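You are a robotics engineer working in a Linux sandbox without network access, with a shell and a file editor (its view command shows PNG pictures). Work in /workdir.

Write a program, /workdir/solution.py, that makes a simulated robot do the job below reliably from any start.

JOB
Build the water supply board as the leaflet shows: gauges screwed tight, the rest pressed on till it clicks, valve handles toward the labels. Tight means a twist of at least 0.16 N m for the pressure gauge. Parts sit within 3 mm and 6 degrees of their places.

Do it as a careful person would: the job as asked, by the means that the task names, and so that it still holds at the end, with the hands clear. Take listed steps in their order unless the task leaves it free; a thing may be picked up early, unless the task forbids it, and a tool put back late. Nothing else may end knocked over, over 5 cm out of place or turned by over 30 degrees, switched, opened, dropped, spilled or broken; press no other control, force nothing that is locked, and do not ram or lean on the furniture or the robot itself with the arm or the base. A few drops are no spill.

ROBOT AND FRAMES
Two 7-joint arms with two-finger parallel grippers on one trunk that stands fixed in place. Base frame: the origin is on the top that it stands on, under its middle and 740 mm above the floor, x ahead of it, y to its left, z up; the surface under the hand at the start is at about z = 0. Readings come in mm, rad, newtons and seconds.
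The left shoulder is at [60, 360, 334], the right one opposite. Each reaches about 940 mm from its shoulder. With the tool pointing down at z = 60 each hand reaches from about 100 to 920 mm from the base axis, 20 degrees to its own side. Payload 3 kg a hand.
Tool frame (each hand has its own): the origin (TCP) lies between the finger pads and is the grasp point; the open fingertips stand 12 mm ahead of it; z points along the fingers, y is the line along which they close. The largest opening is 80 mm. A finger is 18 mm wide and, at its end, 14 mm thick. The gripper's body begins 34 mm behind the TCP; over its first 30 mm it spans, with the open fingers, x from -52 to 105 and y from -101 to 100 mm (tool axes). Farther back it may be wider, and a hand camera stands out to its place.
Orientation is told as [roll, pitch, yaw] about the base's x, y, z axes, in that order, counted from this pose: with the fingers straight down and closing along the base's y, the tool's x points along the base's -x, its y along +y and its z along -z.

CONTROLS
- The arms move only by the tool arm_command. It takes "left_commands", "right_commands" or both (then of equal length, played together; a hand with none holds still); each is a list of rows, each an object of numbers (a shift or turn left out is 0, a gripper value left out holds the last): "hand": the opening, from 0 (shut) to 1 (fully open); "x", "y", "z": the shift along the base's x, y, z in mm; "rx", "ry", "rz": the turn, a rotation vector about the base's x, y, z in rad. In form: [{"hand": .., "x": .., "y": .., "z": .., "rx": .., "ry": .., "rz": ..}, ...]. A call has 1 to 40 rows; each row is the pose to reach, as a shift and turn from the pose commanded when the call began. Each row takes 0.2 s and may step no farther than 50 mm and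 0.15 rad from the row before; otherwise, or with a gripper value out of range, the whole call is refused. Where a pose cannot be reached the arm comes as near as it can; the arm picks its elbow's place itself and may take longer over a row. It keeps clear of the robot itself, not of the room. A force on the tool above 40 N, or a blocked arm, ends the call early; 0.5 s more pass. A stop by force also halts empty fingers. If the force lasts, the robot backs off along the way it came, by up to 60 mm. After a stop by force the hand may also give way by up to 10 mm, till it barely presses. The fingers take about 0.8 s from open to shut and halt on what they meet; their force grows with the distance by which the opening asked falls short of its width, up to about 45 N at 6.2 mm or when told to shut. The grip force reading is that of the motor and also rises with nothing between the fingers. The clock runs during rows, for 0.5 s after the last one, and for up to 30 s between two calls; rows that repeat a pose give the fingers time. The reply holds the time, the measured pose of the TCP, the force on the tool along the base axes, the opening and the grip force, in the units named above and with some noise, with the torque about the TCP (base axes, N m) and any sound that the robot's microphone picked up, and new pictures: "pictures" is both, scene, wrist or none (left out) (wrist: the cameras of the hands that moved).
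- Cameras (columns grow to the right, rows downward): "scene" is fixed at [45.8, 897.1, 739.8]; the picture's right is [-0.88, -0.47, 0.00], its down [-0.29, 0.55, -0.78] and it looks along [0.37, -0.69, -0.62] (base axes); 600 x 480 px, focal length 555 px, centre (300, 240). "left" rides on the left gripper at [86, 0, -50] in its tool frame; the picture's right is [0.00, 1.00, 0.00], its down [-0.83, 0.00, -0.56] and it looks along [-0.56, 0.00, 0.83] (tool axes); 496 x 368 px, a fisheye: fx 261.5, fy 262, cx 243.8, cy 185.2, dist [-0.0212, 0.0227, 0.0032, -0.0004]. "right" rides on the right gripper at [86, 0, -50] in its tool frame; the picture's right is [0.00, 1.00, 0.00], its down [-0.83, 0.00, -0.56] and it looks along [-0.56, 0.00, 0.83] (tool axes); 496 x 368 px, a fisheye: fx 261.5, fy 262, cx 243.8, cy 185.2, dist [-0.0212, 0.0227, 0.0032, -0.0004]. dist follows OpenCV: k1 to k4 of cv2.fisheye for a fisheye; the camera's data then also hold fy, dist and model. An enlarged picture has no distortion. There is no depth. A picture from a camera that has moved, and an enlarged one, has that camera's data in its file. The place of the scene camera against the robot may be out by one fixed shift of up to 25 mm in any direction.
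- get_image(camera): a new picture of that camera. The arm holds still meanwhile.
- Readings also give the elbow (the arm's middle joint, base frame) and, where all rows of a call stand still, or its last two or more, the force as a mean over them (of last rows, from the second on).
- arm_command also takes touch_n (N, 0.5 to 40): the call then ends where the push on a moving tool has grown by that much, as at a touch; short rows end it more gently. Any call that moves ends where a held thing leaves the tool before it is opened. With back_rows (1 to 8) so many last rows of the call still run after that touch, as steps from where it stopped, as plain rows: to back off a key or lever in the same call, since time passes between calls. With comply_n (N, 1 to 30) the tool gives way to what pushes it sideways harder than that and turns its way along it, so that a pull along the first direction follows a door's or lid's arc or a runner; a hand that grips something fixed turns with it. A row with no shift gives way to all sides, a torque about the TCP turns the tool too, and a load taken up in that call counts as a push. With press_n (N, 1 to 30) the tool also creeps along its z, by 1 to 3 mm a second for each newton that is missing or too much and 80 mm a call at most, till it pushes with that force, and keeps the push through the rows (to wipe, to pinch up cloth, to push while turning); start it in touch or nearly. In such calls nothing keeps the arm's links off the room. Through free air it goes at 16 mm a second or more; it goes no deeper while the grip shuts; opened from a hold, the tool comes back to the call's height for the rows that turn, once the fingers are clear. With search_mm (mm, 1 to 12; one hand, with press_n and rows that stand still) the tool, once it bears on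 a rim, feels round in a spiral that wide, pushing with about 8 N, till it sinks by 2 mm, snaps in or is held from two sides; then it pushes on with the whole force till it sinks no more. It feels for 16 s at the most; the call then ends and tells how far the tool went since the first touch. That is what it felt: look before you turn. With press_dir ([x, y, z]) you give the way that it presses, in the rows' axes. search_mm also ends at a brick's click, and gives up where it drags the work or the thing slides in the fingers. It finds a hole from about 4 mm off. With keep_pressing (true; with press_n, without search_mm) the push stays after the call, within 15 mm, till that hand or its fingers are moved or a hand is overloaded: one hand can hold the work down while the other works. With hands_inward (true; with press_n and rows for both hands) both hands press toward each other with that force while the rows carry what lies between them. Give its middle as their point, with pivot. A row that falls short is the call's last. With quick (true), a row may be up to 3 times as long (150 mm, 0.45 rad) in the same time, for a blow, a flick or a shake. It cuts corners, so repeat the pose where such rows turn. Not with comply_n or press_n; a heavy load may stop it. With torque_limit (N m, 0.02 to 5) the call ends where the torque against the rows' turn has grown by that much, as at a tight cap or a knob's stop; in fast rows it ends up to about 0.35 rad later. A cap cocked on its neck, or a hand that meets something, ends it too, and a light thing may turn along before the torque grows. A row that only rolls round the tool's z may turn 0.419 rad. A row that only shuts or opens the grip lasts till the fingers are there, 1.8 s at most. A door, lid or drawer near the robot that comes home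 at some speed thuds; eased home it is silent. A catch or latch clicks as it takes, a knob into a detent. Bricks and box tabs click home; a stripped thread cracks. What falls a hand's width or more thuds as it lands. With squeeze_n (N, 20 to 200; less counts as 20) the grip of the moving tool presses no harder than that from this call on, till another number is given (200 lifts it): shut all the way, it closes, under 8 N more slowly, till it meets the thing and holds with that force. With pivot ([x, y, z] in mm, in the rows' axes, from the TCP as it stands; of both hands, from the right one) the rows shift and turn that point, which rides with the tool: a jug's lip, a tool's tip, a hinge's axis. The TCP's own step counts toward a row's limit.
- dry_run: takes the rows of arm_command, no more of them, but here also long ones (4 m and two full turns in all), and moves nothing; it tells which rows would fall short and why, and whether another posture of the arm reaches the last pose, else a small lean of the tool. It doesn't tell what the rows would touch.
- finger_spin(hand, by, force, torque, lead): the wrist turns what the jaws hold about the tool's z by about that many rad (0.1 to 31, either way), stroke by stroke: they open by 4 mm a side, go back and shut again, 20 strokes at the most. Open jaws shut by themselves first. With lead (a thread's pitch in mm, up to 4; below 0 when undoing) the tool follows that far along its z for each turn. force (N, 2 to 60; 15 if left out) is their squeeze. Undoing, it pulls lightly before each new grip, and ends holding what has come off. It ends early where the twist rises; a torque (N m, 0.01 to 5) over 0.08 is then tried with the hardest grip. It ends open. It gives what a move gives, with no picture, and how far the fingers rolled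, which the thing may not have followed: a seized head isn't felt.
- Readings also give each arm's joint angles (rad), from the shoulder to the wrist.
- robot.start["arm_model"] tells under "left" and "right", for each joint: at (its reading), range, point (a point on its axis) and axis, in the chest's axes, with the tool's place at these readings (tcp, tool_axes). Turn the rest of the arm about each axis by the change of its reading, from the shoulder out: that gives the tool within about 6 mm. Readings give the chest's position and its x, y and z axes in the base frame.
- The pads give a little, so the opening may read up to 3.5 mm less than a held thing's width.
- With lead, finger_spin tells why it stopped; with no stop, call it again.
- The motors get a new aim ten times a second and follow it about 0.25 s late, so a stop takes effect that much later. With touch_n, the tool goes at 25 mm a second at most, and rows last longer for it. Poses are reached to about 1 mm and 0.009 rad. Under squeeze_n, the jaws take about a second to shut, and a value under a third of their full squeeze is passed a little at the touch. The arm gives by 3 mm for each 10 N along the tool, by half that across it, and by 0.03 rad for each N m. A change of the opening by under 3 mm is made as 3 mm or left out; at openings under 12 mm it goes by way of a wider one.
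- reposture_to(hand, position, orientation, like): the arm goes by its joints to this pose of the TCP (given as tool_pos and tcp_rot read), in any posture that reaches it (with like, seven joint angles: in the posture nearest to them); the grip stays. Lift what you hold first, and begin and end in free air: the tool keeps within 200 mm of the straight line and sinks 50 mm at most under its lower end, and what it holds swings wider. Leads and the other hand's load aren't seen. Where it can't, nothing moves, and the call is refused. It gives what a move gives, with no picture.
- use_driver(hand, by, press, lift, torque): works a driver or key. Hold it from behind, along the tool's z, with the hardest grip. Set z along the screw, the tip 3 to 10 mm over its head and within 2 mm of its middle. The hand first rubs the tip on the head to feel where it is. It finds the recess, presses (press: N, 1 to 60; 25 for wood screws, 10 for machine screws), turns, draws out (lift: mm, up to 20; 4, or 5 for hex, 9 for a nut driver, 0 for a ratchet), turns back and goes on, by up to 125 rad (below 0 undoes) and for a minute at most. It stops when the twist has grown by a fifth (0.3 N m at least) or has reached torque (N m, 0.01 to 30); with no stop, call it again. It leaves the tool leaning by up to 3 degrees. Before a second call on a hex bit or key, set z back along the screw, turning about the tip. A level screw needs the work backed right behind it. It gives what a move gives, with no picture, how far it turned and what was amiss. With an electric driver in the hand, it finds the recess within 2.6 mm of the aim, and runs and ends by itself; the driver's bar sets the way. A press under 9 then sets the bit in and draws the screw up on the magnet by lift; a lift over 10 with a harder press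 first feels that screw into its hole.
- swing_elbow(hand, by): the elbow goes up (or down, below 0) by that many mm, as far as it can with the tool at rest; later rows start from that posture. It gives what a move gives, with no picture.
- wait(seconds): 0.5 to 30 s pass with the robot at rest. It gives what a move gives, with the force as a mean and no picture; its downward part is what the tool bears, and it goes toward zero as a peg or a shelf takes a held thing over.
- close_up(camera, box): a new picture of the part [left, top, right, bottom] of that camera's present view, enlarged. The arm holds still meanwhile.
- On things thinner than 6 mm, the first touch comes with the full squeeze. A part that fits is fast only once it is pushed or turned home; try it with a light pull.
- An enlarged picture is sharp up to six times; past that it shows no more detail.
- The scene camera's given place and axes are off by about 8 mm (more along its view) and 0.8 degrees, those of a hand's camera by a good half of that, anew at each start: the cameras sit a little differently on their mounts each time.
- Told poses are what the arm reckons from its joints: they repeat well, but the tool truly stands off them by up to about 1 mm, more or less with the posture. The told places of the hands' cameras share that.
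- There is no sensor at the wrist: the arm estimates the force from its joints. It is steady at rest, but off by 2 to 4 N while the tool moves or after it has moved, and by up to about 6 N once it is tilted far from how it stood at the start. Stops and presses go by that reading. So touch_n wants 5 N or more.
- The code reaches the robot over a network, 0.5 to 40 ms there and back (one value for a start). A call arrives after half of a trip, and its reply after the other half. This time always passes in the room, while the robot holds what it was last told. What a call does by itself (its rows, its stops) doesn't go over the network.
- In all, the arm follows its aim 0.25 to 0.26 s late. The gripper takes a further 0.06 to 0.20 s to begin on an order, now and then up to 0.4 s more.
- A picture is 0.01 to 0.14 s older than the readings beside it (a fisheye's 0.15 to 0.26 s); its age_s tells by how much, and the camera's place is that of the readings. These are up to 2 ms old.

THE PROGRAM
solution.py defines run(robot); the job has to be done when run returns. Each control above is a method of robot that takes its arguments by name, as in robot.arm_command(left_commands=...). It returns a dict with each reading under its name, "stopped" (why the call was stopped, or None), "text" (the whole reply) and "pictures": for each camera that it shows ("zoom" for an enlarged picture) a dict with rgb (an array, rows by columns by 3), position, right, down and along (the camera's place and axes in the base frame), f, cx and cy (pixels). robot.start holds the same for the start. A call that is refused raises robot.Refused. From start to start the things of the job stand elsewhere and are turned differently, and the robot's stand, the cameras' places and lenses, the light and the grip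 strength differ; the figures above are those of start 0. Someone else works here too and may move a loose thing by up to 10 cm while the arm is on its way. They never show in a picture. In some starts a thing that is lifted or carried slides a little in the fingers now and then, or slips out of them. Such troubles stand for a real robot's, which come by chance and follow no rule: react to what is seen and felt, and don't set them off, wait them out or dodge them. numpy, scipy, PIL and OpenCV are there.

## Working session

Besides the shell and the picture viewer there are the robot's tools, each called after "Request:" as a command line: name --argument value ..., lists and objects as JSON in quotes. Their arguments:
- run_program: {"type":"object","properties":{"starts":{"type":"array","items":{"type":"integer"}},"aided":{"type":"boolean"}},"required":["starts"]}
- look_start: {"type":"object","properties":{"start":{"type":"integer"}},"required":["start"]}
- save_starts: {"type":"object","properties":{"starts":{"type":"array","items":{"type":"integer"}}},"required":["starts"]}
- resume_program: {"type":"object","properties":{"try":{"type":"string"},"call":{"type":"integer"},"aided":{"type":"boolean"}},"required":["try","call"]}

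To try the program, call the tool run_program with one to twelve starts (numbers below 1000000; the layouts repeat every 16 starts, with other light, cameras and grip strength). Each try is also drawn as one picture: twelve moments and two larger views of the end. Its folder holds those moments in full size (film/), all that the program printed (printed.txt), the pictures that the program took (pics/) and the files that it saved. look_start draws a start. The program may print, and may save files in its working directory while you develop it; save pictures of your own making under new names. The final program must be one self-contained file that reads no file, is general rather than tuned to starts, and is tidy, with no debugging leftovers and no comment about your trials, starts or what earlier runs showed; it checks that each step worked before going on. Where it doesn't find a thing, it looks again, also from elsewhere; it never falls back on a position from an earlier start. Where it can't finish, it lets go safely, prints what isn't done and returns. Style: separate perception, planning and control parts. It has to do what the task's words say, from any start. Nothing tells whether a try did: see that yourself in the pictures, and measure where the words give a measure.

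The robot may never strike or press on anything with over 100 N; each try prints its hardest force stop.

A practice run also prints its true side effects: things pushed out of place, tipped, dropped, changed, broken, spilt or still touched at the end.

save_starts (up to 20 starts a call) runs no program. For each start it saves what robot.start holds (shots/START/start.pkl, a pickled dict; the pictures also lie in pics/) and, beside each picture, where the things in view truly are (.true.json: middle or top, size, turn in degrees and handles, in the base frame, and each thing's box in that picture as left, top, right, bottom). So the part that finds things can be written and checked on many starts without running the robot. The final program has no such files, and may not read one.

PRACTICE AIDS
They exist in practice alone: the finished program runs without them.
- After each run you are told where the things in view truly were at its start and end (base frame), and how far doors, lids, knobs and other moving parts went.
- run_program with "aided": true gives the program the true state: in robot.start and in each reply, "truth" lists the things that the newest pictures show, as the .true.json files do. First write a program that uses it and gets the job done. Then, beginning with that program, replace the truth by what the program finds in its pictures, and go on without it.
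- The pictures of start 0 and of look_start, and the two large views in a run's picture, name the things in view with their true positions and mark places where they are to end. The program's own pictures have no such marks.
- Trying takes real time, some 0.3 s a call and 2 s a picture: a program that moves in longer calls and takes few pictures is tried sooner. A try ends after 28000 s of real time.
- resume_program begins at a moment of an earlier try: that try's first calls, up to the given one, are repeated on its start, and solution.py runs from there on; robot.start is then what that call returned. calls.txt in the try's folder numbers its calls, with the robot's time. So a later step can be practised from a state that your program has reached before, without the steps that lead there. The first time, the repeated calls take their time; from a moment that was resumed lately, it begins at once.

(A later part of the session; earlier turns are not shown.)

```bash
cd /workdir; sed -n 330,600p src/60_job.py; sed -n 322,408p src/40_planning.py
```

```text
    def make_room(self, part):
        """Moves a part that can't be taken as it lies to a free spot, or else one of its neighbours."""
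        first = self.first_to_move(part)
        arm = first and self.pick_up(self.picks(part if first is part else self.examined(first)))
        if not arm:
            raise Setback(f'the {part.kind.name} could not be gripped', part.centre)
        self.put_down(arm)

    def examined(self, part):
        return self.scout.examine(part, nearer_hand(part.centre))

    def clear_board(self):
        """Moves aside the fittings that would be in the way, or out of reach, once the board is full."""
        for _ in range(10):
            part = next((part for part in self.bench.loose
                         if gets_shut_in(self.bench, part) and self.first_to_move(part)), None)
            if part is None:
                return
            part = self.examined(part)
            if gets_shut_in(self.bench, part):
                self.make_room(part)


class Fitter:
    """Fits the parts, and makes good what goes wrong."""

    def __init__(self, crew, scout):
        self.crew, self.scout, self.bench = crew, scout, crew.bench
        self.handler, self.fast, self.done = Handler(crew, scout), set(), set()
        self.catches, self.turned = 0, {}

    def build(self):
        """Looks over the bench, again while parts are missing, and then fits them in the leaflet's order."""
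        for _ in range(3):
            self.persist(self.scout.search, 2)
        for place in PLACES:
            if place.kind not in FITTINGS or HEADER_PLACES[place.row] in self.done:
                self.persist(self.handler.clear_board, 4)
                self.persist(lambda: self.fit(place), 8)

    def finish(self):
        """Empties the hands, takes them clear of the board and sees that all is still on it."""
        self.persist(self.crew.rest, 3)
        for arm in self.crew.arms.values():
            if arm.load:
                arm.let_go()
        self.done -= self.scout.review(self.done)

    def persist(self, task, attempts):
        """Tries a task again after each setback, once the hands are free and all parts are fast or accounted for.

        A fit or a plan that breaks down numerically counts as a setback too.
        """
        where = None
        for attempt in range(attempts):
            try:
                self.free_hands()
                if self.has_popped():
                    self.refasten()
                if attempt:
                    self.scout.search(where)
                return task()
            except (Setback, ValueError, cv2.error) as setback:
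                print(f'Setback: {setback}.')
                where = getattr(setback, 'where', None)

    def free_hands(self):
        for arm in self.crew.arms.values():
            arm.leave()
        for arm in self.crew.arms.values():
            if arm.load:
                self.handler.put_down(arm)

    def has_clicked(self):
        return self.crew.rig.catches > self.catches

    def has_popped(self):
        return self.crew.rig.catches < self.catches

    def refasten(self):
        """Presses on the parts in turn, from the middle of the latest row, till what has popped has clicked again.

        A header that carries fittings is pressed through them.
        """
        fitted = list(self.bench.fitted)
        covered = {HEADER_PLACES[place.row] for place in fitted if place.kind in FITTINGS}
        suspects = [place for place in fitted if place in self.fast - covered and place.kind is not GAUGE]
        for place in sorted(suspects, key=lambda place: (place.row != fitted[-1].row, abs(place.seat[1, 3]))):
            arm = self.has_popped() and self.come_back(place)
            if arm:
                self.push_home(arm, place, self.scout.inspect(arm, place)[0], self.catches)
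                arm.leave()
        if self.has_popped():
            self.catches = self.crew.rig.catches
            raise Setback('a part that was heard to pop has not clicked again')

    def fit(self, place):
        """Puts a part on its place, unless one is there, and works on it till it is fast and seen to be right.

        A valve no longer turns once it has clicked, so it is set straight before it is pushed home.
        """
        arm = self.come_back(place) if place in self.bench.fitted else self.put_on(place)
        if not arm:
            raise Setback(f'no arm could get back to the {place.name}')
        for attempt in range(6):
            if self.has_popped() and (attempt or place.kind is GAUGE):
                raise Setback('a part has popped out of its catch')
            seat, found = self.scout.inspect(arm, place)
            askew = 0.0 if found is None else difference(seat, found)[1][2]
            if place.kind is not GAUGE and self.has_clicked():
                self.fast.add(place)
                self.catches = self.crew.rig.catches
            if place in self.fast:
                if abs(askew) < 6 * DEG:
                    self.done.add(place)
                return arm.leave()
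            if found is None:
                del self.bench.fitted[place]
                raise Setback(f'the {place.name} did not stay in its place', seat[:3, 3])
            if place.kind is GAUGE:
                self.screw_in(arm, place, found)
            elif place.kind in VALVES.values() and abs(askew) > (2 + attempt / 2) * DEG:
                self.straighten(arm, place, found, askew)
            else:
                self.push_home(arm, place, found, self.catches + 1)
            arm.rise_to(arm.way.poses[1][2, 3])
        raise Setback(f'the {place.name} is not yet as it should be')

    def come_over(self, arm, grasp, place):
        ways = plan_seatings(self.bench, self.crew.space(arm), grasp, place, arm.joints)
        return self.crew.come_down(arm, sorted(ways, key=lambda way: way.cost)) is not None

    def come_back(self, place):
        """Brings an empty hand over a part that is on its place. Returns that arm, or None."""
        for hand, grasps in seating_grasps(self.bench, place).items():
            if grasps:
                arm = self.crew.use(hand)
                arm.grasp = max(grasps, key=lambda grasp: grasp.merit)
                arm.open(arm.grasp.opening)
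                if self.come_over(arm, arm.grasp, place):
                    return arm
        return None

    def put_on(self, place):
        """Fetches a part and sets it on its place, pressing all but a valve as far as the grip allows.

        Returns the arm, which has let go and stands over the part.
        """
        arm = self.handler.fetch(place)
        if not self.come_over(arm, arm.grasp, place):
            raise Setback(f'the {arm.hand} arm could not bring the {place.name} to its place')
        self.catches = max(self.catches, self.crew.rig.catches)
        try:
            self.set_on(arm, place)
            if not (self.has_clicked() or place.kind in VALVES.values()):
                arm.press(8 if place.kind is GAUGE else 22, 2)
            arm.open(arm.grasp.opening)
        finally:
            if not arm.load:
                self.bench.fitted[place] = Part(place.kind, self.bench.seat(place))
        arm.rise_to(arm.way.poses[1][2, 3])
        return arm

    def set_on(self, arm, place):
        for _ in range(3):
            T = self.line_up(arm, place)
            if self.enter_port(arm, T) if place.kind is GAUGE else self.slide_on(arm, place, T):
                return
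            arm.rise_to(T[2, 3] + 45)
        raise Setback(f'the {place.name} would not go on')

    def line_up(self, arm, place):
        """Brings the held part just over its place. Returns the tool pose at which it will be home."""
        for _ in range(3):
            T = self.scout.sight_seat(arm, place) @ arm.grasp.local
            move, rotation = difference(above(T), arm.pose)
            arm.move(above(T))
            if np.linalg.norm(move) < 3 and np.linalg.norm(rotation) < 2 * DEG:
                break
        return T

    def slide_on(self, arm, place, T):
        """Lowers the held part toward the tool pose T. Returns whether it went well past the rim."""
        rim = T[2, 3] + place.rim - place.seat[2, 3]
        arm.move(shift(z=rim + 8 - T[2, 3]) @ T)
        arm.feel(shift(z=-2) @ T)
        if arm.pose[2, 3] > rim - 7:
            arm.press(12, 1, search_mm=5)
            arm.ease()
        return arm.pose[2, 3] < rim - 7 or self.has_clicked()

    def enter_port(self, arm, T):
        """Touches a port's rim with the held gauge, and then lowers it in. Returns whether it went below the rim."""
        beside = T @ shift(y=5)
        arm.move(shift(z=16) @ beside)
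        arm.feel(beside)
        rim = arm.pose[2, 3]
        arm.rise_to(rim + 3)
        arm.move(shift(z=rim + 3 - T[2, 3]) @ T)
        arm.feel(T)
        if arm.pose[2, 3] > rim - 2:
            arm.press(10, 1, search_mm=5)
            arm.ease()
        return arm.pose[2, 3] < rim - 2

    def push_home(self, arm, place, T, catches):
        """Presses on the part at this pose with the fingertips, harder each time, till so many catches hold."""
        kind = place.kind
        top = pose(carry(T, (*kind.upright[0][:2], kind.height)), arm.pose[:3, :3]) @ shift(z=-FINGERTIP)
        arm.move(shift(z=10) @ top)
        arm.shut()
        arm.feel(shift(z=-3) @ top)
        for depth in (0, 3, 5, 7, 9):
            if self.crew.rig.catches < catches:
                arm.press(30, 2)
                if depth:
                    arm.shove(depth)
                arm.ease()
        arm.move(shift(z=10) @ top)
        arm.open(arm.grasp.opening)

    def grip_on_place(self, arm, place, T):
        """Grips the part that stands at this pose from straight above."""
        part = Part(place.kind, T)
        tool = pose(carry(T, arm.grasp.point), axes_from(-UP, arm.pose[:3, 0]))
        arm.move(shift(z=30) @ tool)
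        arm.take(part, replace(arm.grasp, local=inverse(T) @ tool, width=place.kind.upright[1]))
        arm.load = None

    def straighten(self, arm, place, T, askew):
        """Turns back a valve that stands askew at this pose."""
        self.grip_on_place(arm, place, T)
        arm.twist(-askew, 0.4)
        arm.open(arm.grasp.opening)

    def screw_in(self, arm, place, T):
        """Screws a gauge that stands in its port tight. One that binds too early is taken out again."""
        self.grip_on_place(arm, place, T)
        arm.press(8, 1.6)
        turned, is_tight = arm.screw(30, GAUGE_TORQUE)
        self.turned[place] = self.turned.get(place, 0) + turned
        if is_tight and self.turned[place] > GAUGE_TURNS:
            self.fast.add(place)
        elif is_tight:
            arm.screw(-self.turned.pop(place) - 2 * np.pi, 2 * GAUGE_TORQUE)
            arm.shut()
            arm.load = GAUGE
            del self.bench.fitted[place]
            raise Setback(f'the {place.name} bound before it was home')
        arm.open(arm.grasp.opening)


def run(robot):
    done = set()
    crew = Crew(robot)
    try:
        scout = Scout(crew)
        scout.get_bearings()
        fitter = Fitter(crew, scout)
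        done = fitter.done
        fitter.build()
        fitter.finish()
    except Setback as setback:
        print(f'Gave up: {setback}.')
    left = [place.name for place in PLACES if place not in done]
    print(f'Not done: {", ".join(left)}.' if left else 'The water supply board is built.')
    along = [(UP, ray) for ray in rays]
    grasps = []
    for holds, ways in ((kind.grips, across), (kind.pinches, along)):
        ways = [(closing, outward) for closing, outward in ways
                if outward @ up > np.cos(50 * DEG) and abs(closing @ up) < np.sin(33 * DEG)]
        for (point, width, merit), (closing, outward), flip, rise in itertools.product(
                holds, ways, (1, -1), (3.5, 7, 10)):
            local = pose(point + rise * outward, axes_from(-outward, flip * np.cross(outward, closing)))
            merit -= 0.035 * rise ** 2 + 3 * angle_between(outward, up) + 4 * abs(closing @ up)
            merit -= 15 * (kind not in FITTINGS and outward[2] < np.cos(50 * DEG))
            grasps.append(Grasp(local, point, width, merit=merit))
    return grasps


def cramped_grasps(part, obstacles):
    """Grasps for a lying part in a tight spot, found by varying those that leave the most room for their lean."""
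    chance, up = np.random.default_rng(0), unit(part.pose[2, :3] * (1, 1, 0))
    low, high = np.array([(-55 * DEG, 55 * DEG), (-28 * DEG, 28 * DEG), (3, 10), (-5, 5)]).T
    holds = [(hold, UP) for hold in part.kind.grips] + [(hold, np.cross(up, UP)) for hold in part.kind.pinches]
    for ((point, width, _), across), flip in itertools.product(holds, (1, -1)):
        level = pose(point, axes_from(-up, flip * across))
        guesses = chance.uniform(low, high, (300, 4))
        for _ in range(6):
            grasps = [Grasp(level @ turn(EY, lean) @ shift(aside, 0, -rise), point, width, skew=skew,
                            merit=-4 * abs(skew) - 0.2 * rise) for lean, skew, rise, aside in guesses]
            fingers, rest = hand_room(np.array([grasp.tool(part) for grasp in grasps]), width + 15, obstacles)
            merits = np.minimum(np.minimum(fingers + 2, rest), 6) + [0.3 * grasp.merit for grasp in grasps]
            order = np.argsort(-merits)
            best = order[np.sort(np.unique(np.round(guesses[order, 0] / (3 * DEG)), return_index=True)[1])][:10]
            if merits[best[0]] < -12:
                break
            scatter = chance.normal(0, 0.07, (len(best), 15, 4)) * (high - low)
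            guesses = np.r_[guesses[best], (guesses[best, None] + scatter).reshape(-1, 4).clip(low, high)]
        yield from (grasps[k] for k in best)


def candidate_grasps(part, obstacles):
    """Batches of grasps for a resting part, the plainest first."""
    def sound(grasps):
        """Skewed fingers at the very end of a part would only push it away."""
        return [grasp for grasp in grasps if grasp.local[2, 3] > 2]

    plain = [grasp for grasp in upright_grasps(part.kind) if grasp.tool(part)[2, 2] < -np.cos(62 * DEG)]
    plain += side_grasps(part.kind, tuple(part.pose[2, :3].round(2)))
    yield plain
    if part.kind in FITTINGS and abs(part.pose[2, 2]) < 0.6:
        yield [replace(grasp, skew=skew) for grasp in sound(plain) for skew in (-18 * DEG, 18 * DEG)]
        yield sound(cramped_grasps(part, obstacles))
        yield [replace(grasp, skew=skew) for grasp in sound(plain) for skew in (-35 * DEG, 35 * DEG)]


def above(T, height=45):
    """The pose from which the tool comes down to another: as straight above it as the pads allow."""
    closing = T[:3, 1]
    return pose(height * unit(UP - closing[2] * closing)) @ T


def free_grasps(part, obstacles, grasps, is_wanted):
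    """Those of the grasps that are wanted and for which the hand has room, best first."""
    body, found = part.body, []
    for opening in {round(grasp.opening) for grasp in grasps}:
        group = [grasp for grasp in grasps if round(grasp.opening) == opening]
        poses = np.array([grasp.tool(part) for grasp in group])
        rest = clearance(poses, hand_skin(0)[1], obstacles, 13)
        group, poses, rest = list(itertools.compress(group, rest > 2)), poses[rest > 2], rest[rest > 2]
        for spare in (12, 7) if group else ():
            points = hand_skin(round(replace(group[0], spare=spare).opening))[0]
            fingers = clearance(poses, points, obstacles, 4)
            merits = 1.2 * np.minimum(fingers, 3.3) + 0.4 * np.minimum(rest, 12) + 0.25 * spare
            found += [replace(group[k], merit=group[k].merit + merits[k], spare=spare)
                      for k in np.flatnonzero(fingers > 0.8)]
    for grasp in filter(is_wanted, sorted(found, key=lambda grasp: -grasp.merit)):
        T = grasp.tool(part)
        descent = np.array([above(T, height) for height in (8, 16, 24, 33, 45)])
        if ((hand_room(T, grasp.opening + 6 - grasp.spare, body) > (1, 3)).all()
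                and hand_room(descent, grasp.opening, body).min() > grasp.spare / 6
                and hand_room(descent, grasp.opening, obstacles).min() > 0.8):
            yield grasp


def taking_grasps(grasps, held, margin=2.0):
    """Those of the grasps by which the other hand can take over a part so held, best first.

    Fingers that close across the giver's are best: between them the two pairs of pads set the part straight.
    """
    if not grasps:
        return []
```

```bash
cd /workdir; cat src/50_control.py; cat dev/t_z5.py dev/t_z6.py
```

```text
# ======================================================================================================
# Control
# ======================================================================================================

MOST_ROWS = 40


class Setback(Exception):
    """A step didn't go as planned. where is the spot that needs another look, if there is one."""

    def __init__(self, message, where=None):
        super().__init__(message)
        self.where = where


class Refusal(Setback):
    """The robot refused a call."""


class Rig:
    """The robot, its latest readings, and how many parts it has heard click home and not pop out again."""

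    def __init__(self, robot):
        self.robot, self.readings, self.catches, self.arms = robot, dict(robot.start), 0, {}
        self.arms = {hand: Arm(self, hand) for hand in HANDS}

    def call(self, control, **arguments):
        try:
            reply = getattr(self.robot, control)(**arguments)
        except self.robot.Refused as refusal:
            raise Refusal(f'{control} was refused: {refusal}') from refusal
        self.readings.update(reply)
        heard = str(reply.get('heard'))
        self.catches += heard.count('snap') + heard.count('click') - heard.count('pop')
        for arm in self.arms.values():
            arm.check_hold(str(reply.get('stopped')))
        return reply

    def body(self):
        return sum((arm_body(arm.hand, arm.joints) + hand_body(arm.opening).moved(arm.pose)
                    for arm in self.arms.values()), TRUNK)


class Arm:
    """One arm with its hand and camera, and the kind of part that it holds, by which grasp."""

    def __init__(self, rig, hand):
        self.rig, self.hand = rig, hand
        self.load, self.grasp = None, None
        self.trail, self.way = [], None
        self.calibration, self.chance = Calibration(), np.random.default_rng(0)
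        self.lens = View(rig.call('get_image', camera=hand)['pictures'][hand], np.eye(4), self.calibration)

    def reading(self, name):
        return np.array(self.rig.readings[f'{self.hand}_{name}'], float)

    @property
    def pose(self):
        axes = Rotation.from_euler('xyz', self.reading('tcp_rot')).as_matrix()
        return pose(self.reading('tool_pos'), axes) @ FINGERS_DOWN

    @property
    def joints(self):
        return self.reading('joint angles')

    @property
    def opening(self):
        return float(self.reading('grip_width'))

    @property
    def part(self):
        return Part(self.load, self.pose @ inverse(self.grasp.local))

    def picture(self, scenery=NOTHING):
        reply = self.rig.call('get_image', camera=self.hand)
        return View(reply['pictures'][self.hand], self.pose, self.calibration, self.rig.body() + scenery)

    def sight(self, scenery=NOTHING):
        """The camera as it now stands, without a new picture."""
        self.lens.tool, self.lens.cover = self.pose, self.rig.body() + scenery
        self.lens.update()
        return self.lens

    def close_up(self, centre, half, scenery=NOTHING):
        """A picture of all within half of a point, enlarged unless that fills the view."""
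        middle = self.sight().project(centre).clip(20, self.lens.size - 20)
        radius = self.lens.focal[0] * np.arctan(half / np.linalg.norm(centre - self.lens.eye))
        if radius > 175:
            return self.picture(scenery)
        box = np.r_[(middle - radius).clip(0, None), np.minimum(middle + radius, self.lens.size)]
        reply = self.rig.call('close_up', camera=self.hand, box=[int(round(edge)) for edge in box])
        return View(reply['pictures']['zoom'], self.pose, self.calibration, self.rig.body() + scenery)

    def check_hold(self, stopped):
        if self.load and (self.opening < 3 or f'({self.hand} hand): the held thing left' in stopped):
            lost, self.load = self.part, None
            raise Setback(f'the {lost.kind.name} slipped out of the {self.hand} hand', lost.centre)

    def command(self, rows, **options):
        return self.rig.call('arm_command', **{f'{self.hand}_commands': rows}, **options)

    def rows(self, path, step):
        """Rows that lead the tool straight through the poses, at most step apart."""
        start, rows = self.pose, []
        for a, b in zip([start, *path], path):
            move, rotation = difference(a, b)
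            count = int(max(np.linalg.norm(move), 200 * np.linalg.norm(rotation)) / step) + 1
            for share in np.arange(1, count + 1) / count:
                T = pose(share * move + a[:3, 3]) @ turn(rotation, share) @ pose(axes=a[:3, :3])
                values = np.concatenate(difference(start, T)).tolist()
                rows.append(dict(zip(('x', 'y', 'z', 'rx', 'ry', 'rz'), values)))
        return rows

    def can_follow(self, path):
        reply = self.rig.call('dry_run', **{f'{self.hand}_commands': self.rows(path, 30)})
        return not any('fall short' in key for key in reply)

    def short_of(self, T):
        return np.linalg.norm(T[:3, 3] - self.pose[:3, 3])

    def move(self, *path, step=20):
        """Goes straight through the poses in free air. A jolt as it lifts off something doesn't end that."""
        for _ in range(4):
            start, rows = self.pose, self.rows(path, step)
            stopped = self.command(rows + rows[-1:])['stopped']
            if stopped and rows[0]['z'] > 1 and self.short_of(start) < 4:
                continue
            if stopped and 'force' in stopped and rows[-1]['z'] < 1:
                raise Setback(f'the {self.hand} hand ran into something')
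            if stopped or self.short_of(path[-1]) < 1.5:
                break
            path = path[-1:]
        if self.short_of(path[-1]) > 8:
            raise Setback(f'the {self.hand} hand was held up')

    def feel(self, T, force=8):
        """Goes slowly toward a pose, till it touches something. Returns how far it stopped short."""
        self.command(self.rows([T], max(2.5, self.short_of(T) / 36)), touch_n=force)
        return self.short_of(T)

    def rise_to(self, height):
        self.move(shift(z=height - self.pose[2, 3]) @ self.pose)

    def leave(self):
        """Goes back up the way by which it came down."""
        if self.way:
            entry, over, _ = self.way.poses
            lifted = above(self.pose, max(0.0, over[2, 3] - self.pose[2, 3]))
            self.move(lifted, pose(entry[:3, 3], lifted[:3, :3]))
            self.way = None

    def travel(self, space, goal):
        """Goes by its joints to a posture. Returns whether it got there."""
        for attempt in range(4):
            route = space.route(self.joints, goal, self.chance, direct=attempt == 0)
            if route is None:
                return False
            for start, end in zip([self.joints, *route], route):
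                self.trail.append(self.joints)
                if not self.swing(start, end):
                    break
            else:
                return True
        return False

    def step_back(self):
        """Retraces its last swing. Returns whether there was one."""
        return bool(self.trail) and self.swing(self.joints, self.trail.pop())

    def swing(self, start, end):
        """Goes from one posture to another in short steps. Returns whether it could keep to that line."""
        line = np.linspace(start, end, int(np.abs(end - start).max() / 0.8) + 2)
        for last, posture in zip(line, line[1:]):
            if np.ptp(ball_centres(self.hand, np.array([self.joints, last])), axis=0).max() > 55:
                return False
            T = tool_pose(self.hand, posture)
            try:
                reply = self.rig.call('reposture_to', hand=self.hand, position=T[:3, 3].tolist(),
                                      orientation=roll_pitch_yaw(T @ FINGERS_DOWN).tolist(), like=posture.tolist())
            except Refusal:
                if not self.glide(tool_pose(self.hand, np.linspace(last, posture, 6)[1:])):
                    return False
            else:
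                if reply['stopped'] and self.short_of(T) > 10:
                    raise Setback(f'the {self.hand} arm was stopped: {reply["stopped"]}')
        return True

    def glide(self, poses):
        """Leads the tool through the poses with the elbow left to the robot, if it can. Returns whether it did."""
        path = list(poses)
        if len(self.rows(path, 29)) >= MOST_ROWS or not self.can_follow(path):
            return False
        self.move(*path, step=29)
        return True

    def open(self, opening):
        self.load = None
        if abs(opening - self.opening) > 1.5:
            self.command([{'hand': min(opening / 80, 1.0)}])

    def shut(self):
        """Shuts the fingers with their whole force."""
        self.command([{'hand': 0.0}] * 2)

    def take(self, part, grasp):
        """Feels its way to a part, and grips it."""
        T = grasp.tool(part)
        if self.feel(T) > 2.5:
            raise Setback(f'the {self.hand} hand touched something on its way to the {part.kind.name}', part.centre)
        self.shut()
        width = self.opening
        if not -3.5 < width - grasp.width < 3.5 + 24 * abs(grasp.skew):
            self.open(grasp.opening)
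            raise Setback(f'the {self.hand} hand shut to {width:.0f} mm on the {part.kind.name}', part.centre)
        if width > grasp.width + 3.5:
            grasp = replace(grasp, local=inverse(part.pose) @ T, width=width, upright=False)
        self.load, self.grasp = part.kind, replace(grasp, skew=0.0, spare=12.0)

    def let_go(self):
        """Lowers what it holds till that bears on something, lets go and rises clear."""
        start = self.pose
        self.feel(shift(z=-start[2, 3]) @ start, 10)
        self.open(self.grasp.opening)
        self.move(pose(start[:3, 3], self.pose[:3, :3]))

    def press(self, force, seconds, **options):
        """Presses straight down."""
        self.command([{'z': 0.0}] * int(seconds / 0.2), press_n=force, press_dir=[0, 0, -1], **options)

    def shove(self, depth):
        """Adds a short push to a press, for what takes more than a steady press may give."""
        self.command([{'z': -depth}, {'z': -depth}, {'z': 3.0}])

    def ease(self):
        """Takes the push off what the tool bears on."""
        for _ in range(3):
            push = self.reading('force')[2]
            if push < 6:
                return
            self.command([{'z': 0.3 * (push - 2)}])

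    def screw(self, angle, torque):
        """Screws what stands between the fingers in, or out. Returns how far it turned, and whether it got tight."""
        self.load, turned = None, 0.0
        for _ in range(4):
            reply = self.rig.call('finger_spin', hand=self.hand, by=angle - turned, force=20, torque=torque,
                                  lead=np.copysign(GAUGE_PITCH, angle))
            turned += np.copysign(float(reply.get('fingers rolled', 0)), angle)
            if reply['stopped'] or abs(turned) > abs(angle) - 0.2:
                break
        return turned, 'rose to the torque' in reply['text']

    def twist(self, angle, torque):
        """Turns slowly about the vertical, unless that takes more than the torque."""
        T = self.pose
        T[:3] = np.c_[turn(UP, angle)[:3, :3] @ T[:3, :3], T[:3, 3]]
        self.command(self.rows([T], 4), torque_limit=torque)
# parts dropped at random: where is there no grip?
import sys; argv=sys.argv; __name__='x'
exec(open('/workdir/dev/t_g1.py').read())
def case(seed):
    r=np.random.default_rng(seed); s=int(r.choice([0,1,2,3,5,8,15,4])); b=bench_of(s); b.loose=[]
    n=int(r.integers(2,12)); b.fitted={p:Part(p.kind,b.seat(p)) for p in PLACES[:n]}; kind=PLACES[n].kind
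    hard=b.things()+b.fixtures()
    while True:
        T=turn(UP,r.uniform(0,6.3))@kind.rests[r.integers(len(kind.rests))]@pose(-kind.middle)
        T=pose(carry(b.board,(r.uniform(-300,260),r.uniform(-380,380),0))*(1,1,0))@T; T=shift(z=-carry(T,kind.body.corners())[:,2].min())@T
        for z in (0,PEGBOARD_TOP,BOARD_TOP+0.6):
            p=Part(kind,shift(z=z)@T)
            if hard.distance(p.body.skin(4)).min()>-0.4 and (z==0 or hard.distance(p.centre*(1,1,0)+(z-1)*UP)<0): b.loose=[p]; return s,n,b,p
def pdesc(b,p): return f'{p.kind.name} at{carry(inverse(b.board),p.centre).round().astype(int).tolist()} t{tilt_of(p.pose):.0f} yaw{heading(p.pose[:3,2])/DEG:.0f}'
if len(argv)>2:
    t0=time.time(); k=0
    for seed in range(int(argv[1]),int(argv[2])):
        s,n,b,p=case(seed); k+=1
        if not any(plan_picks(b,p,b.obstacles([p]))): print(seed,'layout',s,'fitted',n,pdesc(b,p),flush=True)
        if time.time()-t0>520: break
    print('cases',k)
# pushes on the cases without a grip, with a crude quasi-static world
import sys; A=sys.argv; sys.argv=A[:1]
exec(open('/workdir/dev/t_z5.py').read())
def grad(body,p):
    return unit(np.array([body.distance(p+0.5*e)-body.distance(p-0.5*e) for e in (EX,EY)]+[0]))
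def world(b,p,push):
    walls=b.things([p])+b.fixtures(); c2=(0.5*p.kind.radius)**2; local=p.kind.body.skin(5); F=np.concatenate(hand_skin(round(push.opening))); L=np.linalg.norm(push.stroke)
    d0=min(walls.distance(carry(p.pose,local)+3*UP).min(),0)
    def mv(at,n,pen):
        c=p.centre; m=np.cross(at-c,n)[2]; k=min(pen,2)/(1+m*m/c2); p.pose=pose(c+k*n)@turn(UP,k*m/c2)@pose(-c)@p.pose
    for s in np.arange(0,L+1,2):
        pts=carry(push.way.poses[2],F)+s*push.stroke/L
        for it in range(8):
            body=p.body; d=body.distance(pts,5); k=d.argmin(); sk=carry(p.pose,local)+3*UP; w=walls.distance(sk,5); j=w.argmin()
            if d[k]>-0.3 and w[j]>d0-0.3: break
            if d[k]<-0.3: mv(pts[k],unit(-grad(body,pts[k])+0.3*push.stroke/L),-d[k])
            if w[j]<d0-0.3: mv(sk[j],grad(walls,sk[j]),d0-w[j])
        else:
            if min(d[k],w[j]-d0)<-2.5: return 'jam'
    return ''
seeds=[int(l.split()[0]) for l in open('/workdir/my/nogrip.txt')][int(A[1])::int(A[2])]
for seed in seeds:
    s,n,b,p=case(seed); out=f'{seed} L{s} n{n} {pdesc(b,p)} col{min(from_arm(h,p.centre) for h in HANDS):.0f}:'; t0=time.time(); res='STUCK'
    for k in range(5):
        push=next(plan_pushes(b,p,np.random.default_rng(k)),None)
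        if not push:
            out+=' none'
            if out.count('none')>1: res='NOPUSH'; break
            continue
        c=p.centre; y=heading(p.pose[:3,2]); j=world(b,p,push); T=push.way.poses[2]
        out+=f' [o{push.opening} l{angle_between(T[:3,2],-UP)/DEG:.0f} s{np.linalg.norm(push.stroke):.0f} d{(p.centre-c)[:2].round().astype(int).tolist()} r{(heading(p.pose[:3,2])-y)/DEG:.0f}{j}]'
        if any(plan_picks(b,p,b.obstacles([p]))): res='OK'; break
    print(res,out,f'{time.time()-t0:.0f}s',flush=True)
```

```bash
cd /workdir; cat src/20_models.py; cat dev/t_g1.py | head -60
```

```text
# ======================================================================================================
# Models: the parts, the workplace and the robot
# ======================================================================================================

# A fitting's frame has its origin in the mouth (a gauge's: the end of the thread) and z along its axis.
# A valve's handle stands out along x. A header's frame has its origin under its middle, z along the
# stubs and y toward the coloured end, like the board's.
STUB_Y = (48, -12, -72, -132)
PORT_Y = 118
STUB_TOP, PORT_TOP = 64, 46
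ROW_X = {'blue': -56, 'red': 56}
VALVE_STUBS = {'red': (0, 2), 'blue': (0, 2, 3)}
BOARD_TOP, CLIP_FLOOR = 18, 30
GAUGE_PITCH, GAUGE_TORQUE, GAUGE_TURNS = 1.4, 0.3, 12.0
ALONG_X, ALONG_Y = turn(EY, np.pi / 2), turn(EX, -np.pi / 2)


def bar(colour, start, end):
    """A length of a header's octagonal bar."""
    radius = 14 / np.cos(np.pi / 8)
    return lathe(colour, (start, radius), (end, radius), sides=8).moved(shift(z=14) @ ALONG_Y)


def header_body(colour):
    cuts = (-172, -102, -42, 18, 83, 148)
    solids = [bar('brass', a, b) for a, b in zip(cuts, cuts[1:])] + [bar(colour, 148, 172)]
    solids += [block(colour, (-4, 4), (y - 10, y + 10), (28, 28.2)) for y in (83, 18, -42, -102)]
    solids.append(lathe('brass', (28, 11), (PORT_TOP, 11)).moved(shift(y=PORT_Y)))
    for y in STUB_Y:
        solids.append(lathe('brass', (28, 11.2), (34, 11.2), sides=6).moved(shift(y=y) @ turn(UP, np.pi / 6)))
        solids.append(lathe('copper', (34, 8), (62.5, 8), (STUB_TOP, 6.7)).moved(shift(y=y)))
    return Body(solids)


SOCKET = [lathe('bore', (-0.1, 8), (0, 8)), lathe('grey', (0, 11.1), (2.4, 11.1)),
          lathe('brass', (2.4, 11.4), (3, 12), (22, 12))]


def valve_body(colour):
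    return Body(SOCKET + [lathe('brass', (22, 12), (29, 13.2), (35, 13.5), (41, 13), (46, 11)),
                          lathe('brass', (46, 10.8), (63.4, 10.8)),
                          lathe('brass', (63.4, 5.9), (78, 5.9)),
                          lathe('brass', (13, 4), (21, 4), sides=12).moved(shift(z=35) @ ALONG_X),
                          block(colour, (21.3, 29.3), (-18.3, 18.3), (29.7, 40.5))])


STOP_BODY = Body(SOCKET + [lathe('brass', (22, 12.3), (26, 12.2), (31, 8.3))])
GAUGE_BODY = Body([lathe('brass', (0, 6.4), (13, 6.4)),
                   lathe('brass', (13, 7.6), (21, 7.6)),
                   lathe('black', (21, 23), (22, 24), (43, 24), (44, 23)),
                   lathe('white', (44, 21.8), (44.1, 21.8))])


def all_round(count, *orientations):
    return [turn(UP, yaw) @ R for R in orientations for yaw in np.arange(count) * 2 * np.pi / count]


@dataclass(eq=False)
class Kind:
    """A kind of part.

    colours says how much each colour counts in recognising it; a match must reach least_score by its colours
    and least_certainty by its outline. rests are the ways it comes to lie and leans the turns that may come
    on top. upright is the point and width of the hold from above by which it is fitted. The other ways to hold
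    it are (point, width, merit): grips close across its axis and pinches along it.
    """
    name: str
    body: Body
    colours: dict
    least_score: float
    least_certainty: float
    rests: list
    leans: list
    upright: tuple
    grips: list
    pinches: list
    is_round: bool = False

    def __post_init__(self):
        corners = self.body.corners()
        self.middle = (corners.min(0) + corners.max(0)) / 2
        self.radius = np.linalg.norm(corners - self.middle, axis=1).max()
        self.height = corners[:, 2].max()
        skin = self.body.skin(12)
        self.samples = skin[np.unique(np.round(skin / 16), axis=0, return_index=True)[1]]


def stretch(width, *heights, merit=0.0):
    """Ways to hold a part on its axis, each a little worse than the one before."""
    return [((0, 0, z), width, merit - 0.25 * rank) for rank, z in enumerate(heights)]


STANDING, HEAD_DOWN = np.eye(4), turn(EY, np.pi)
VALVE_ON_SIDE = [turn(EY, 94 * DEG) @ turn(UP, side * 104 * DEG) for side in (1, -1)]
VALVE_ON_HANDLE = [turn(EY, tilt * DEG) for tilt in (122, 58)]
HEADERS = {colour: Kind(f'{colour} header', header_body(colour), {'brass': 1, 'copper': 1, colour: 2}, 200, 0.3,
                        all_round(144, STANDING), [turn(EY, roll * DEG) for roll in (0, 45, -45, 91, -91)],
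                        ((0, STUB_Y[1], 50.5), 16), [((0, STUB_Y[1], 50.5), 16, 0.0)], [])
           for colour in ROW_X}
VALVES = {colour: Kind(f'{colour} valve', valve_body(colour), {'brass': 1, colour: 3}, 140, 0.38,
                       all_round(24, *VALVE_ON_SIDE, *VALVE_ON_HANDLE) + all_round(12, STANDING),
                       [turn(EX, end + lean) for end in (0, np.pi) for lean in (0, 0.3, -0.3)],
                       ((0, 0, 58), 24), stretch(24, 14, 10, 6, 55, 59) + stretch(11.6, 76, merit=-1.25),
                       [((26, y, 35), 12, -3.0) for y in (-10, 10)])
          for colour in ROW_X}
STOP = Kind('end stop', STOP_BODY, {'brass': 1, 'bore': 1}, 15, 0.45,
            all_round(12, ALONG_X, turn(EY, 130 * DEG)) + [STANDING, HEAD_DOWN], [],
            ((0, 0, 24), 24), stretch(24, 7, 11, 15) + stretch(24, 21, 3, merit=-3),
            stretch(31, 15.5, merit=-3), is_round=True)
GAUGE = Kind('gauge', GAUGE_BODY, {'black': 1, 'white': 1, 'brass': 2}, 100, 0.38,
             all_round(12, ALONG_X, turn(EY, 50 * DEG)) + [STANDING, HEAD_DOWN], [],
             ((0, 0, 35), 48), stretch(48, 27, 23, 32) + stretch(48, 40, merit=-4) + stretch(13, 6, merit=-6),
             stretch(44, 22, merit=-3), is_round=True)
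FITTINGS = (*VALVES.values(), GAUGE, STOP)
KINDS_OF_PART = (*HEADERS.values(), *FITTINGS)


@dataclass(eq=False)
class Part:
    kind: Kind
    pose: np.ndarray
    certainty: float = 1.0

    @property
    def body(self):
        return self.kind.body.moved(self.pose)

    @property
    def centre(self):
        return carry(self.pose, self.kind.middle)


@dataclass(eq=False)
class Place:
    """Where a part belongs: its row, and its pose and the top of what it goes on, in that row's header."""
    name: str
    kind: Kind
    row: str
    seat: np.ndarray
    rim: float


def stub_place(kind, row, k):
    return Place(f'{kind.name} on stub {k + 1} of the {row} header', kind, row,
                 shift(0, STUB_Y[k], 42.5) @ turn(UP, np.pi), STUB_TOP)


def gauge_place(row):
    return Place(f'gauge on the {row} header', GAUGE, row, shift(0, PORT_Y, 37), PORT_TOP)


# The leaflet's steps, in its order. The row next to the leaflet comes last, which keeps the gap between them open.
STEPS = ([Place(f'{row} header', HEADERS[row], row, np.eye(4), 20) for row in ROW_X],
         [place for row in ROW_X
          for place in (*(stub_place(STOP, row, k) for k in range(4) if k not in VALVE_STUBS[row]), gauge_place(row))],
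         [stub_place(VALVES[row], row, k) for row in ROW_X for k in VALVE_STUBS[row]])
PLACES = sum(STEPS, [])
HEADER_PLACES = {place.row: place for place in STEPS[0]}


def label(colour, x, y, length):
    return block(colour, (x - 9, x + 9), (y - length / 2, y + length / 2), (BOARD_TOP + 0.4, BOARD_TOP + 0.5))


BOARD_LABELS = Body([label(colour if k in VALVE_STUBS[colour] else 'paper', x - 42, y, 46)
                     for colour, x in ROW_X.items() for k, y in enumerate(STUB_Y)]
                    + [label(colour, x - 36, 145, 60) for colour, x in ROW_X.items()])
BOARD_BASE = Body([block('wood', (-115, 115), (-205, 205), (0, BOARD_TOP))]
                  + [block(colour, (x - 20.5, x + 20.5), (y - 8, y + 8), (BOARD_TOP, 50))
                     for colour, x in ROW_X.items() for y in (83, -102)]
                  + [block('grey', (x - 16, x + 16), (y - 4, y + 4), (BOARD_TOP, 48))
                     for x in ROW_X.values() for y in (176.4, -176.4)])
PEGBOARD_TOP = 9
PEGBOARD_PLATE = Body([block('wood', (-133, 133), (-100, 100), (0, PEGBOARD_TOP))])
PEGBOARD = PEGBOARD_PLATE + Body(
    lathe('wood', (PEGBOARD_TOP, radius), (21, radius), sides=12).moved(shift(x, y))
    for x, radius, ys in ((-99, 7, (-66, 0, 66)), (-33, 7, (0, 66)), (33, 7, (-66, 0, 66)), (99, 16, (-66, 66)))
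    for y in ys)

# The bench in the board's frame. The leaflet is a plinth, a sheet and its prop, with room for how they may stand.
BENCH_LOW, BENCH_HIGH = np.array([-390, -620]), np.array([460, 620])
BENCH_TOP = Body([block('', (-390, 460), (-620, 620), (-40, 0))])
LEAFLET = Body([block('grey', (205, 415), (-225, 225), (0, 61)),
                block('grey', (-10, 18), (-228, 228), (0, 305)).moved(shift(221, 0, 62) @ turn(EY, 31 * DEG)),
                block('grey', (-10, 110), (-170, 170), (0, 300)).moved(shift(221, 0, 62) @ turn(EY, 27 * DEG))])
NEXT_BENCH = Body([block('grey', (520, 1200), (-1000, 1000), (0, 400))])


FINGERTIP = 12
OPEN_PADS = Body(block('black', (-8.8, 8.8), ys, (-4.6, 10.2)) for ys in ((-49.7, -40.3), (40.3, 49.7)))


def hand_body(opening):
    """The hand in the tool frame, the four solids of its fingers first."""
    solids = []
    for side in (1, -1):
        def across(a, b):
            return sorted((side * (opening / 2 + a), side * (opening / 2 + b)))
        solids += [block('grey', (-9, 9), across(0, 15), (-7, 12)), block('grey', (-11, 11), across(9, 26), (-34, -7))]
    return Body(solids + [block('grey', (-18, 18), (-101, 101), (-50, -34)),
                          block('grey', (-31, 31), (-102, 102), (-110, -50)),
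                          block('grey', (-52, -24), (-19, 19), (-78, -38)),
                          block('grey', (66, 105), (-17, 17), (-84, -43)),
                          block('grey', (28, 90), (-17, 17), (-104, -72))])


# Each arm in Craig's convention, its joint ranges, and balls (x, y, z, radius) that cover each link.
HANDS = ('left', 'right')
SIDE = {'left': 1, 'right': -1}
OTHER = {'left': 'right', 'right': 'left'}
LINK_LENGTH = (0, 0, 0, 82.5, -82.5, 0, 88)
LINK_OFFSET = (334, 0, 316, 0, 384, 0, 0)
LINK_TWIST = np.array([0, -90, 90, 90, -90, 90, 90]) * DEG
JOINT_ZERO = np.array([0, 0, 0, 0, 0, np.pi, 0])
JOINT_LOW = np.array([-2.862, -1.727, -2.862, 0.105, -2.862, -0.575, -3.647])
JOINT_HIGH = np.array([2.862, 1.727, 2.862, 3.036, 2.862, 3.124, 2.076])
JOINT_SLACK = np.array([0.08, 0.08, 0.08, 0.13, 0.08, 0.08, 0.08])
FLANGE_TO_TOOL = shift(z=207.3) @ turn(UP, np.pi)
LINK_BALLS = {
    2: [(0, 0, 65, 65), (0, 0, -65, 65), (0, -90, 0, 65), (0, -160, 0, 62)],
    3: [(0, 0, -80, 62), (30, 0, -30, 62), (82, 50, 0, 62), (82, -50, 0, 62)],
    4: [(-50, 45, 0, 62), (-82, 95, 0, 62)],
    5: [(0, 0, -220, 62), (0, 0, -165, 70), (0, 70, -110, 45), (0, -70, -110, 45), (0, 80, -55, 45),
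        (0, -80, -55, 45), (0, 70, 0, 60), (0, -70, 0, 60)],
    6: [(0, 0, 0, 60), (88, 35, 0, 58), (88, -15, 0, 58)],
    7: [(0, 0, 70, 52), (0, 55, 72, 38), (0, -55, 72, 38)],
    8: [(0, y, z, radius) for y in (-80, -40, 0, 40, 80) for z, radius in ((-82, 42), (-52, 30))]
       + [(-38, 0, -58, 28), (86, 0, -62, 30), (55, 0, -88, 28)]
       + [(0, y, -6, 24) for y in (-48, -16, 16, 48)]}
MAST = Body([block('grey', (-110, 48), (-32, 32), (0, 1000)), lathe('grey', (0, 50), (40, 50))])
ARM_FOOT = Body([lathe('grey', (0, 74), (70, 74)), lathe('grey', (70, 64), (280, 64)),
                 lathe('grey', (200, 80), (395, 80)), block('grey', (-160, 20), (-95, 95), (0, 25)),
                 block('grey', (-160, 0), (-75, 75), (25, 130))])
exec(open('/workdir/dev/lib.py').read()); exec(open('/workdir/dev/sv.py').read())
BYNAME={k.name:k for k in KINDS.values()}
def bench_of(s):
    import os
    f=f'my/board{s}.pkl'
    if not os.path.exists(f): pickle.dump(load_survey(s)[0].board,open(f,'wb'))
    bench=Bench(pickle.load(open(f,'rb'))); inv=pickle.load(open(f'my/inv{s}.pkl','rb')); bench.pegboard=PEGBOARD.moved(inv[-1][1])
    bench.loose=[Part(BYNAME[n],T) for n,T in inv[:-1]]; return bench
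def gdesc(p):
    g=p.grasp; T=p.way.poses[-1]; e=(p.way.poses[0]-p.way.poses[1])[:3,3].round().astype(int).tolist()
    return f"{p.hand[0]} {'UP' if g.upright else 'side'} w{g.width:.0f}+{g.spare:.0f} at{g.local[:3,3].round().astype(int).tolist()} tilt{angle_between(T[:3,2],-UP)/DEG:.0f} m{g.merit:.1f}"+(' SKEW' if g.skew else '')+(f' e{e}' if e!=[0,0,65] else '')
if __name__=='__main__':
  for s in map(int,sys.argv[1:]):
    bench=bench_of(s); print('start',s,bench.board[:2,3].round()); T0=time.process_time()
    for place in PLACES:
            t0=time.process_time(); finals=seating_grasps(bench,place); t1=time.process_time()
            cands=sorted([p for p in bench.loose if p.kind is place.kind],key=lambda p:bench.finished().distance(p.centre[None],500)[0])
            for part in cands:
                pk=next(plan_picks(part,bench.obstacles([part]),finals),None)
                if pk: break
                a=next(plan_picks(part,bench.obstacles([part])),None)
                print('    ! no pick',part.kind.name,part.centre.round(),round(tilt_of(part.pose)),'any:',a and gdesc(a))
            t2=time.process_time(); m=''
            bench.loose.remove(part)
            if pk and not pk.grasp.upright:
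                mt=next(plan_meetings(bench,pk.hand,pk.grasp,finals[OTHER[pk.hand]],pk.way.posture),None)
                m='! NO MEETING' if mt is None else f"meet{mt.giving.poses[0][:3,3].round().astype(int).tolist()} x{abs(pk.grasp.local[:3,1]@mt.grasp.local[:3,1]):.2f} m{mt.grasp.merit:.1f}"
            print(f"  {place.kind.name:11s} {len(finals['left']):2d}/{len(finals['right']):2d}",part.centre.round().astype(int)[:2],gdesc(pk) if pk else '! NONE',m,f'{t1-t0:.1f} {t2-t1:.1f} {time.process_time()-t2:.1f}',flush=True)
            bench.fitted[place]=Part(place.kind,bench.seat(place))
```

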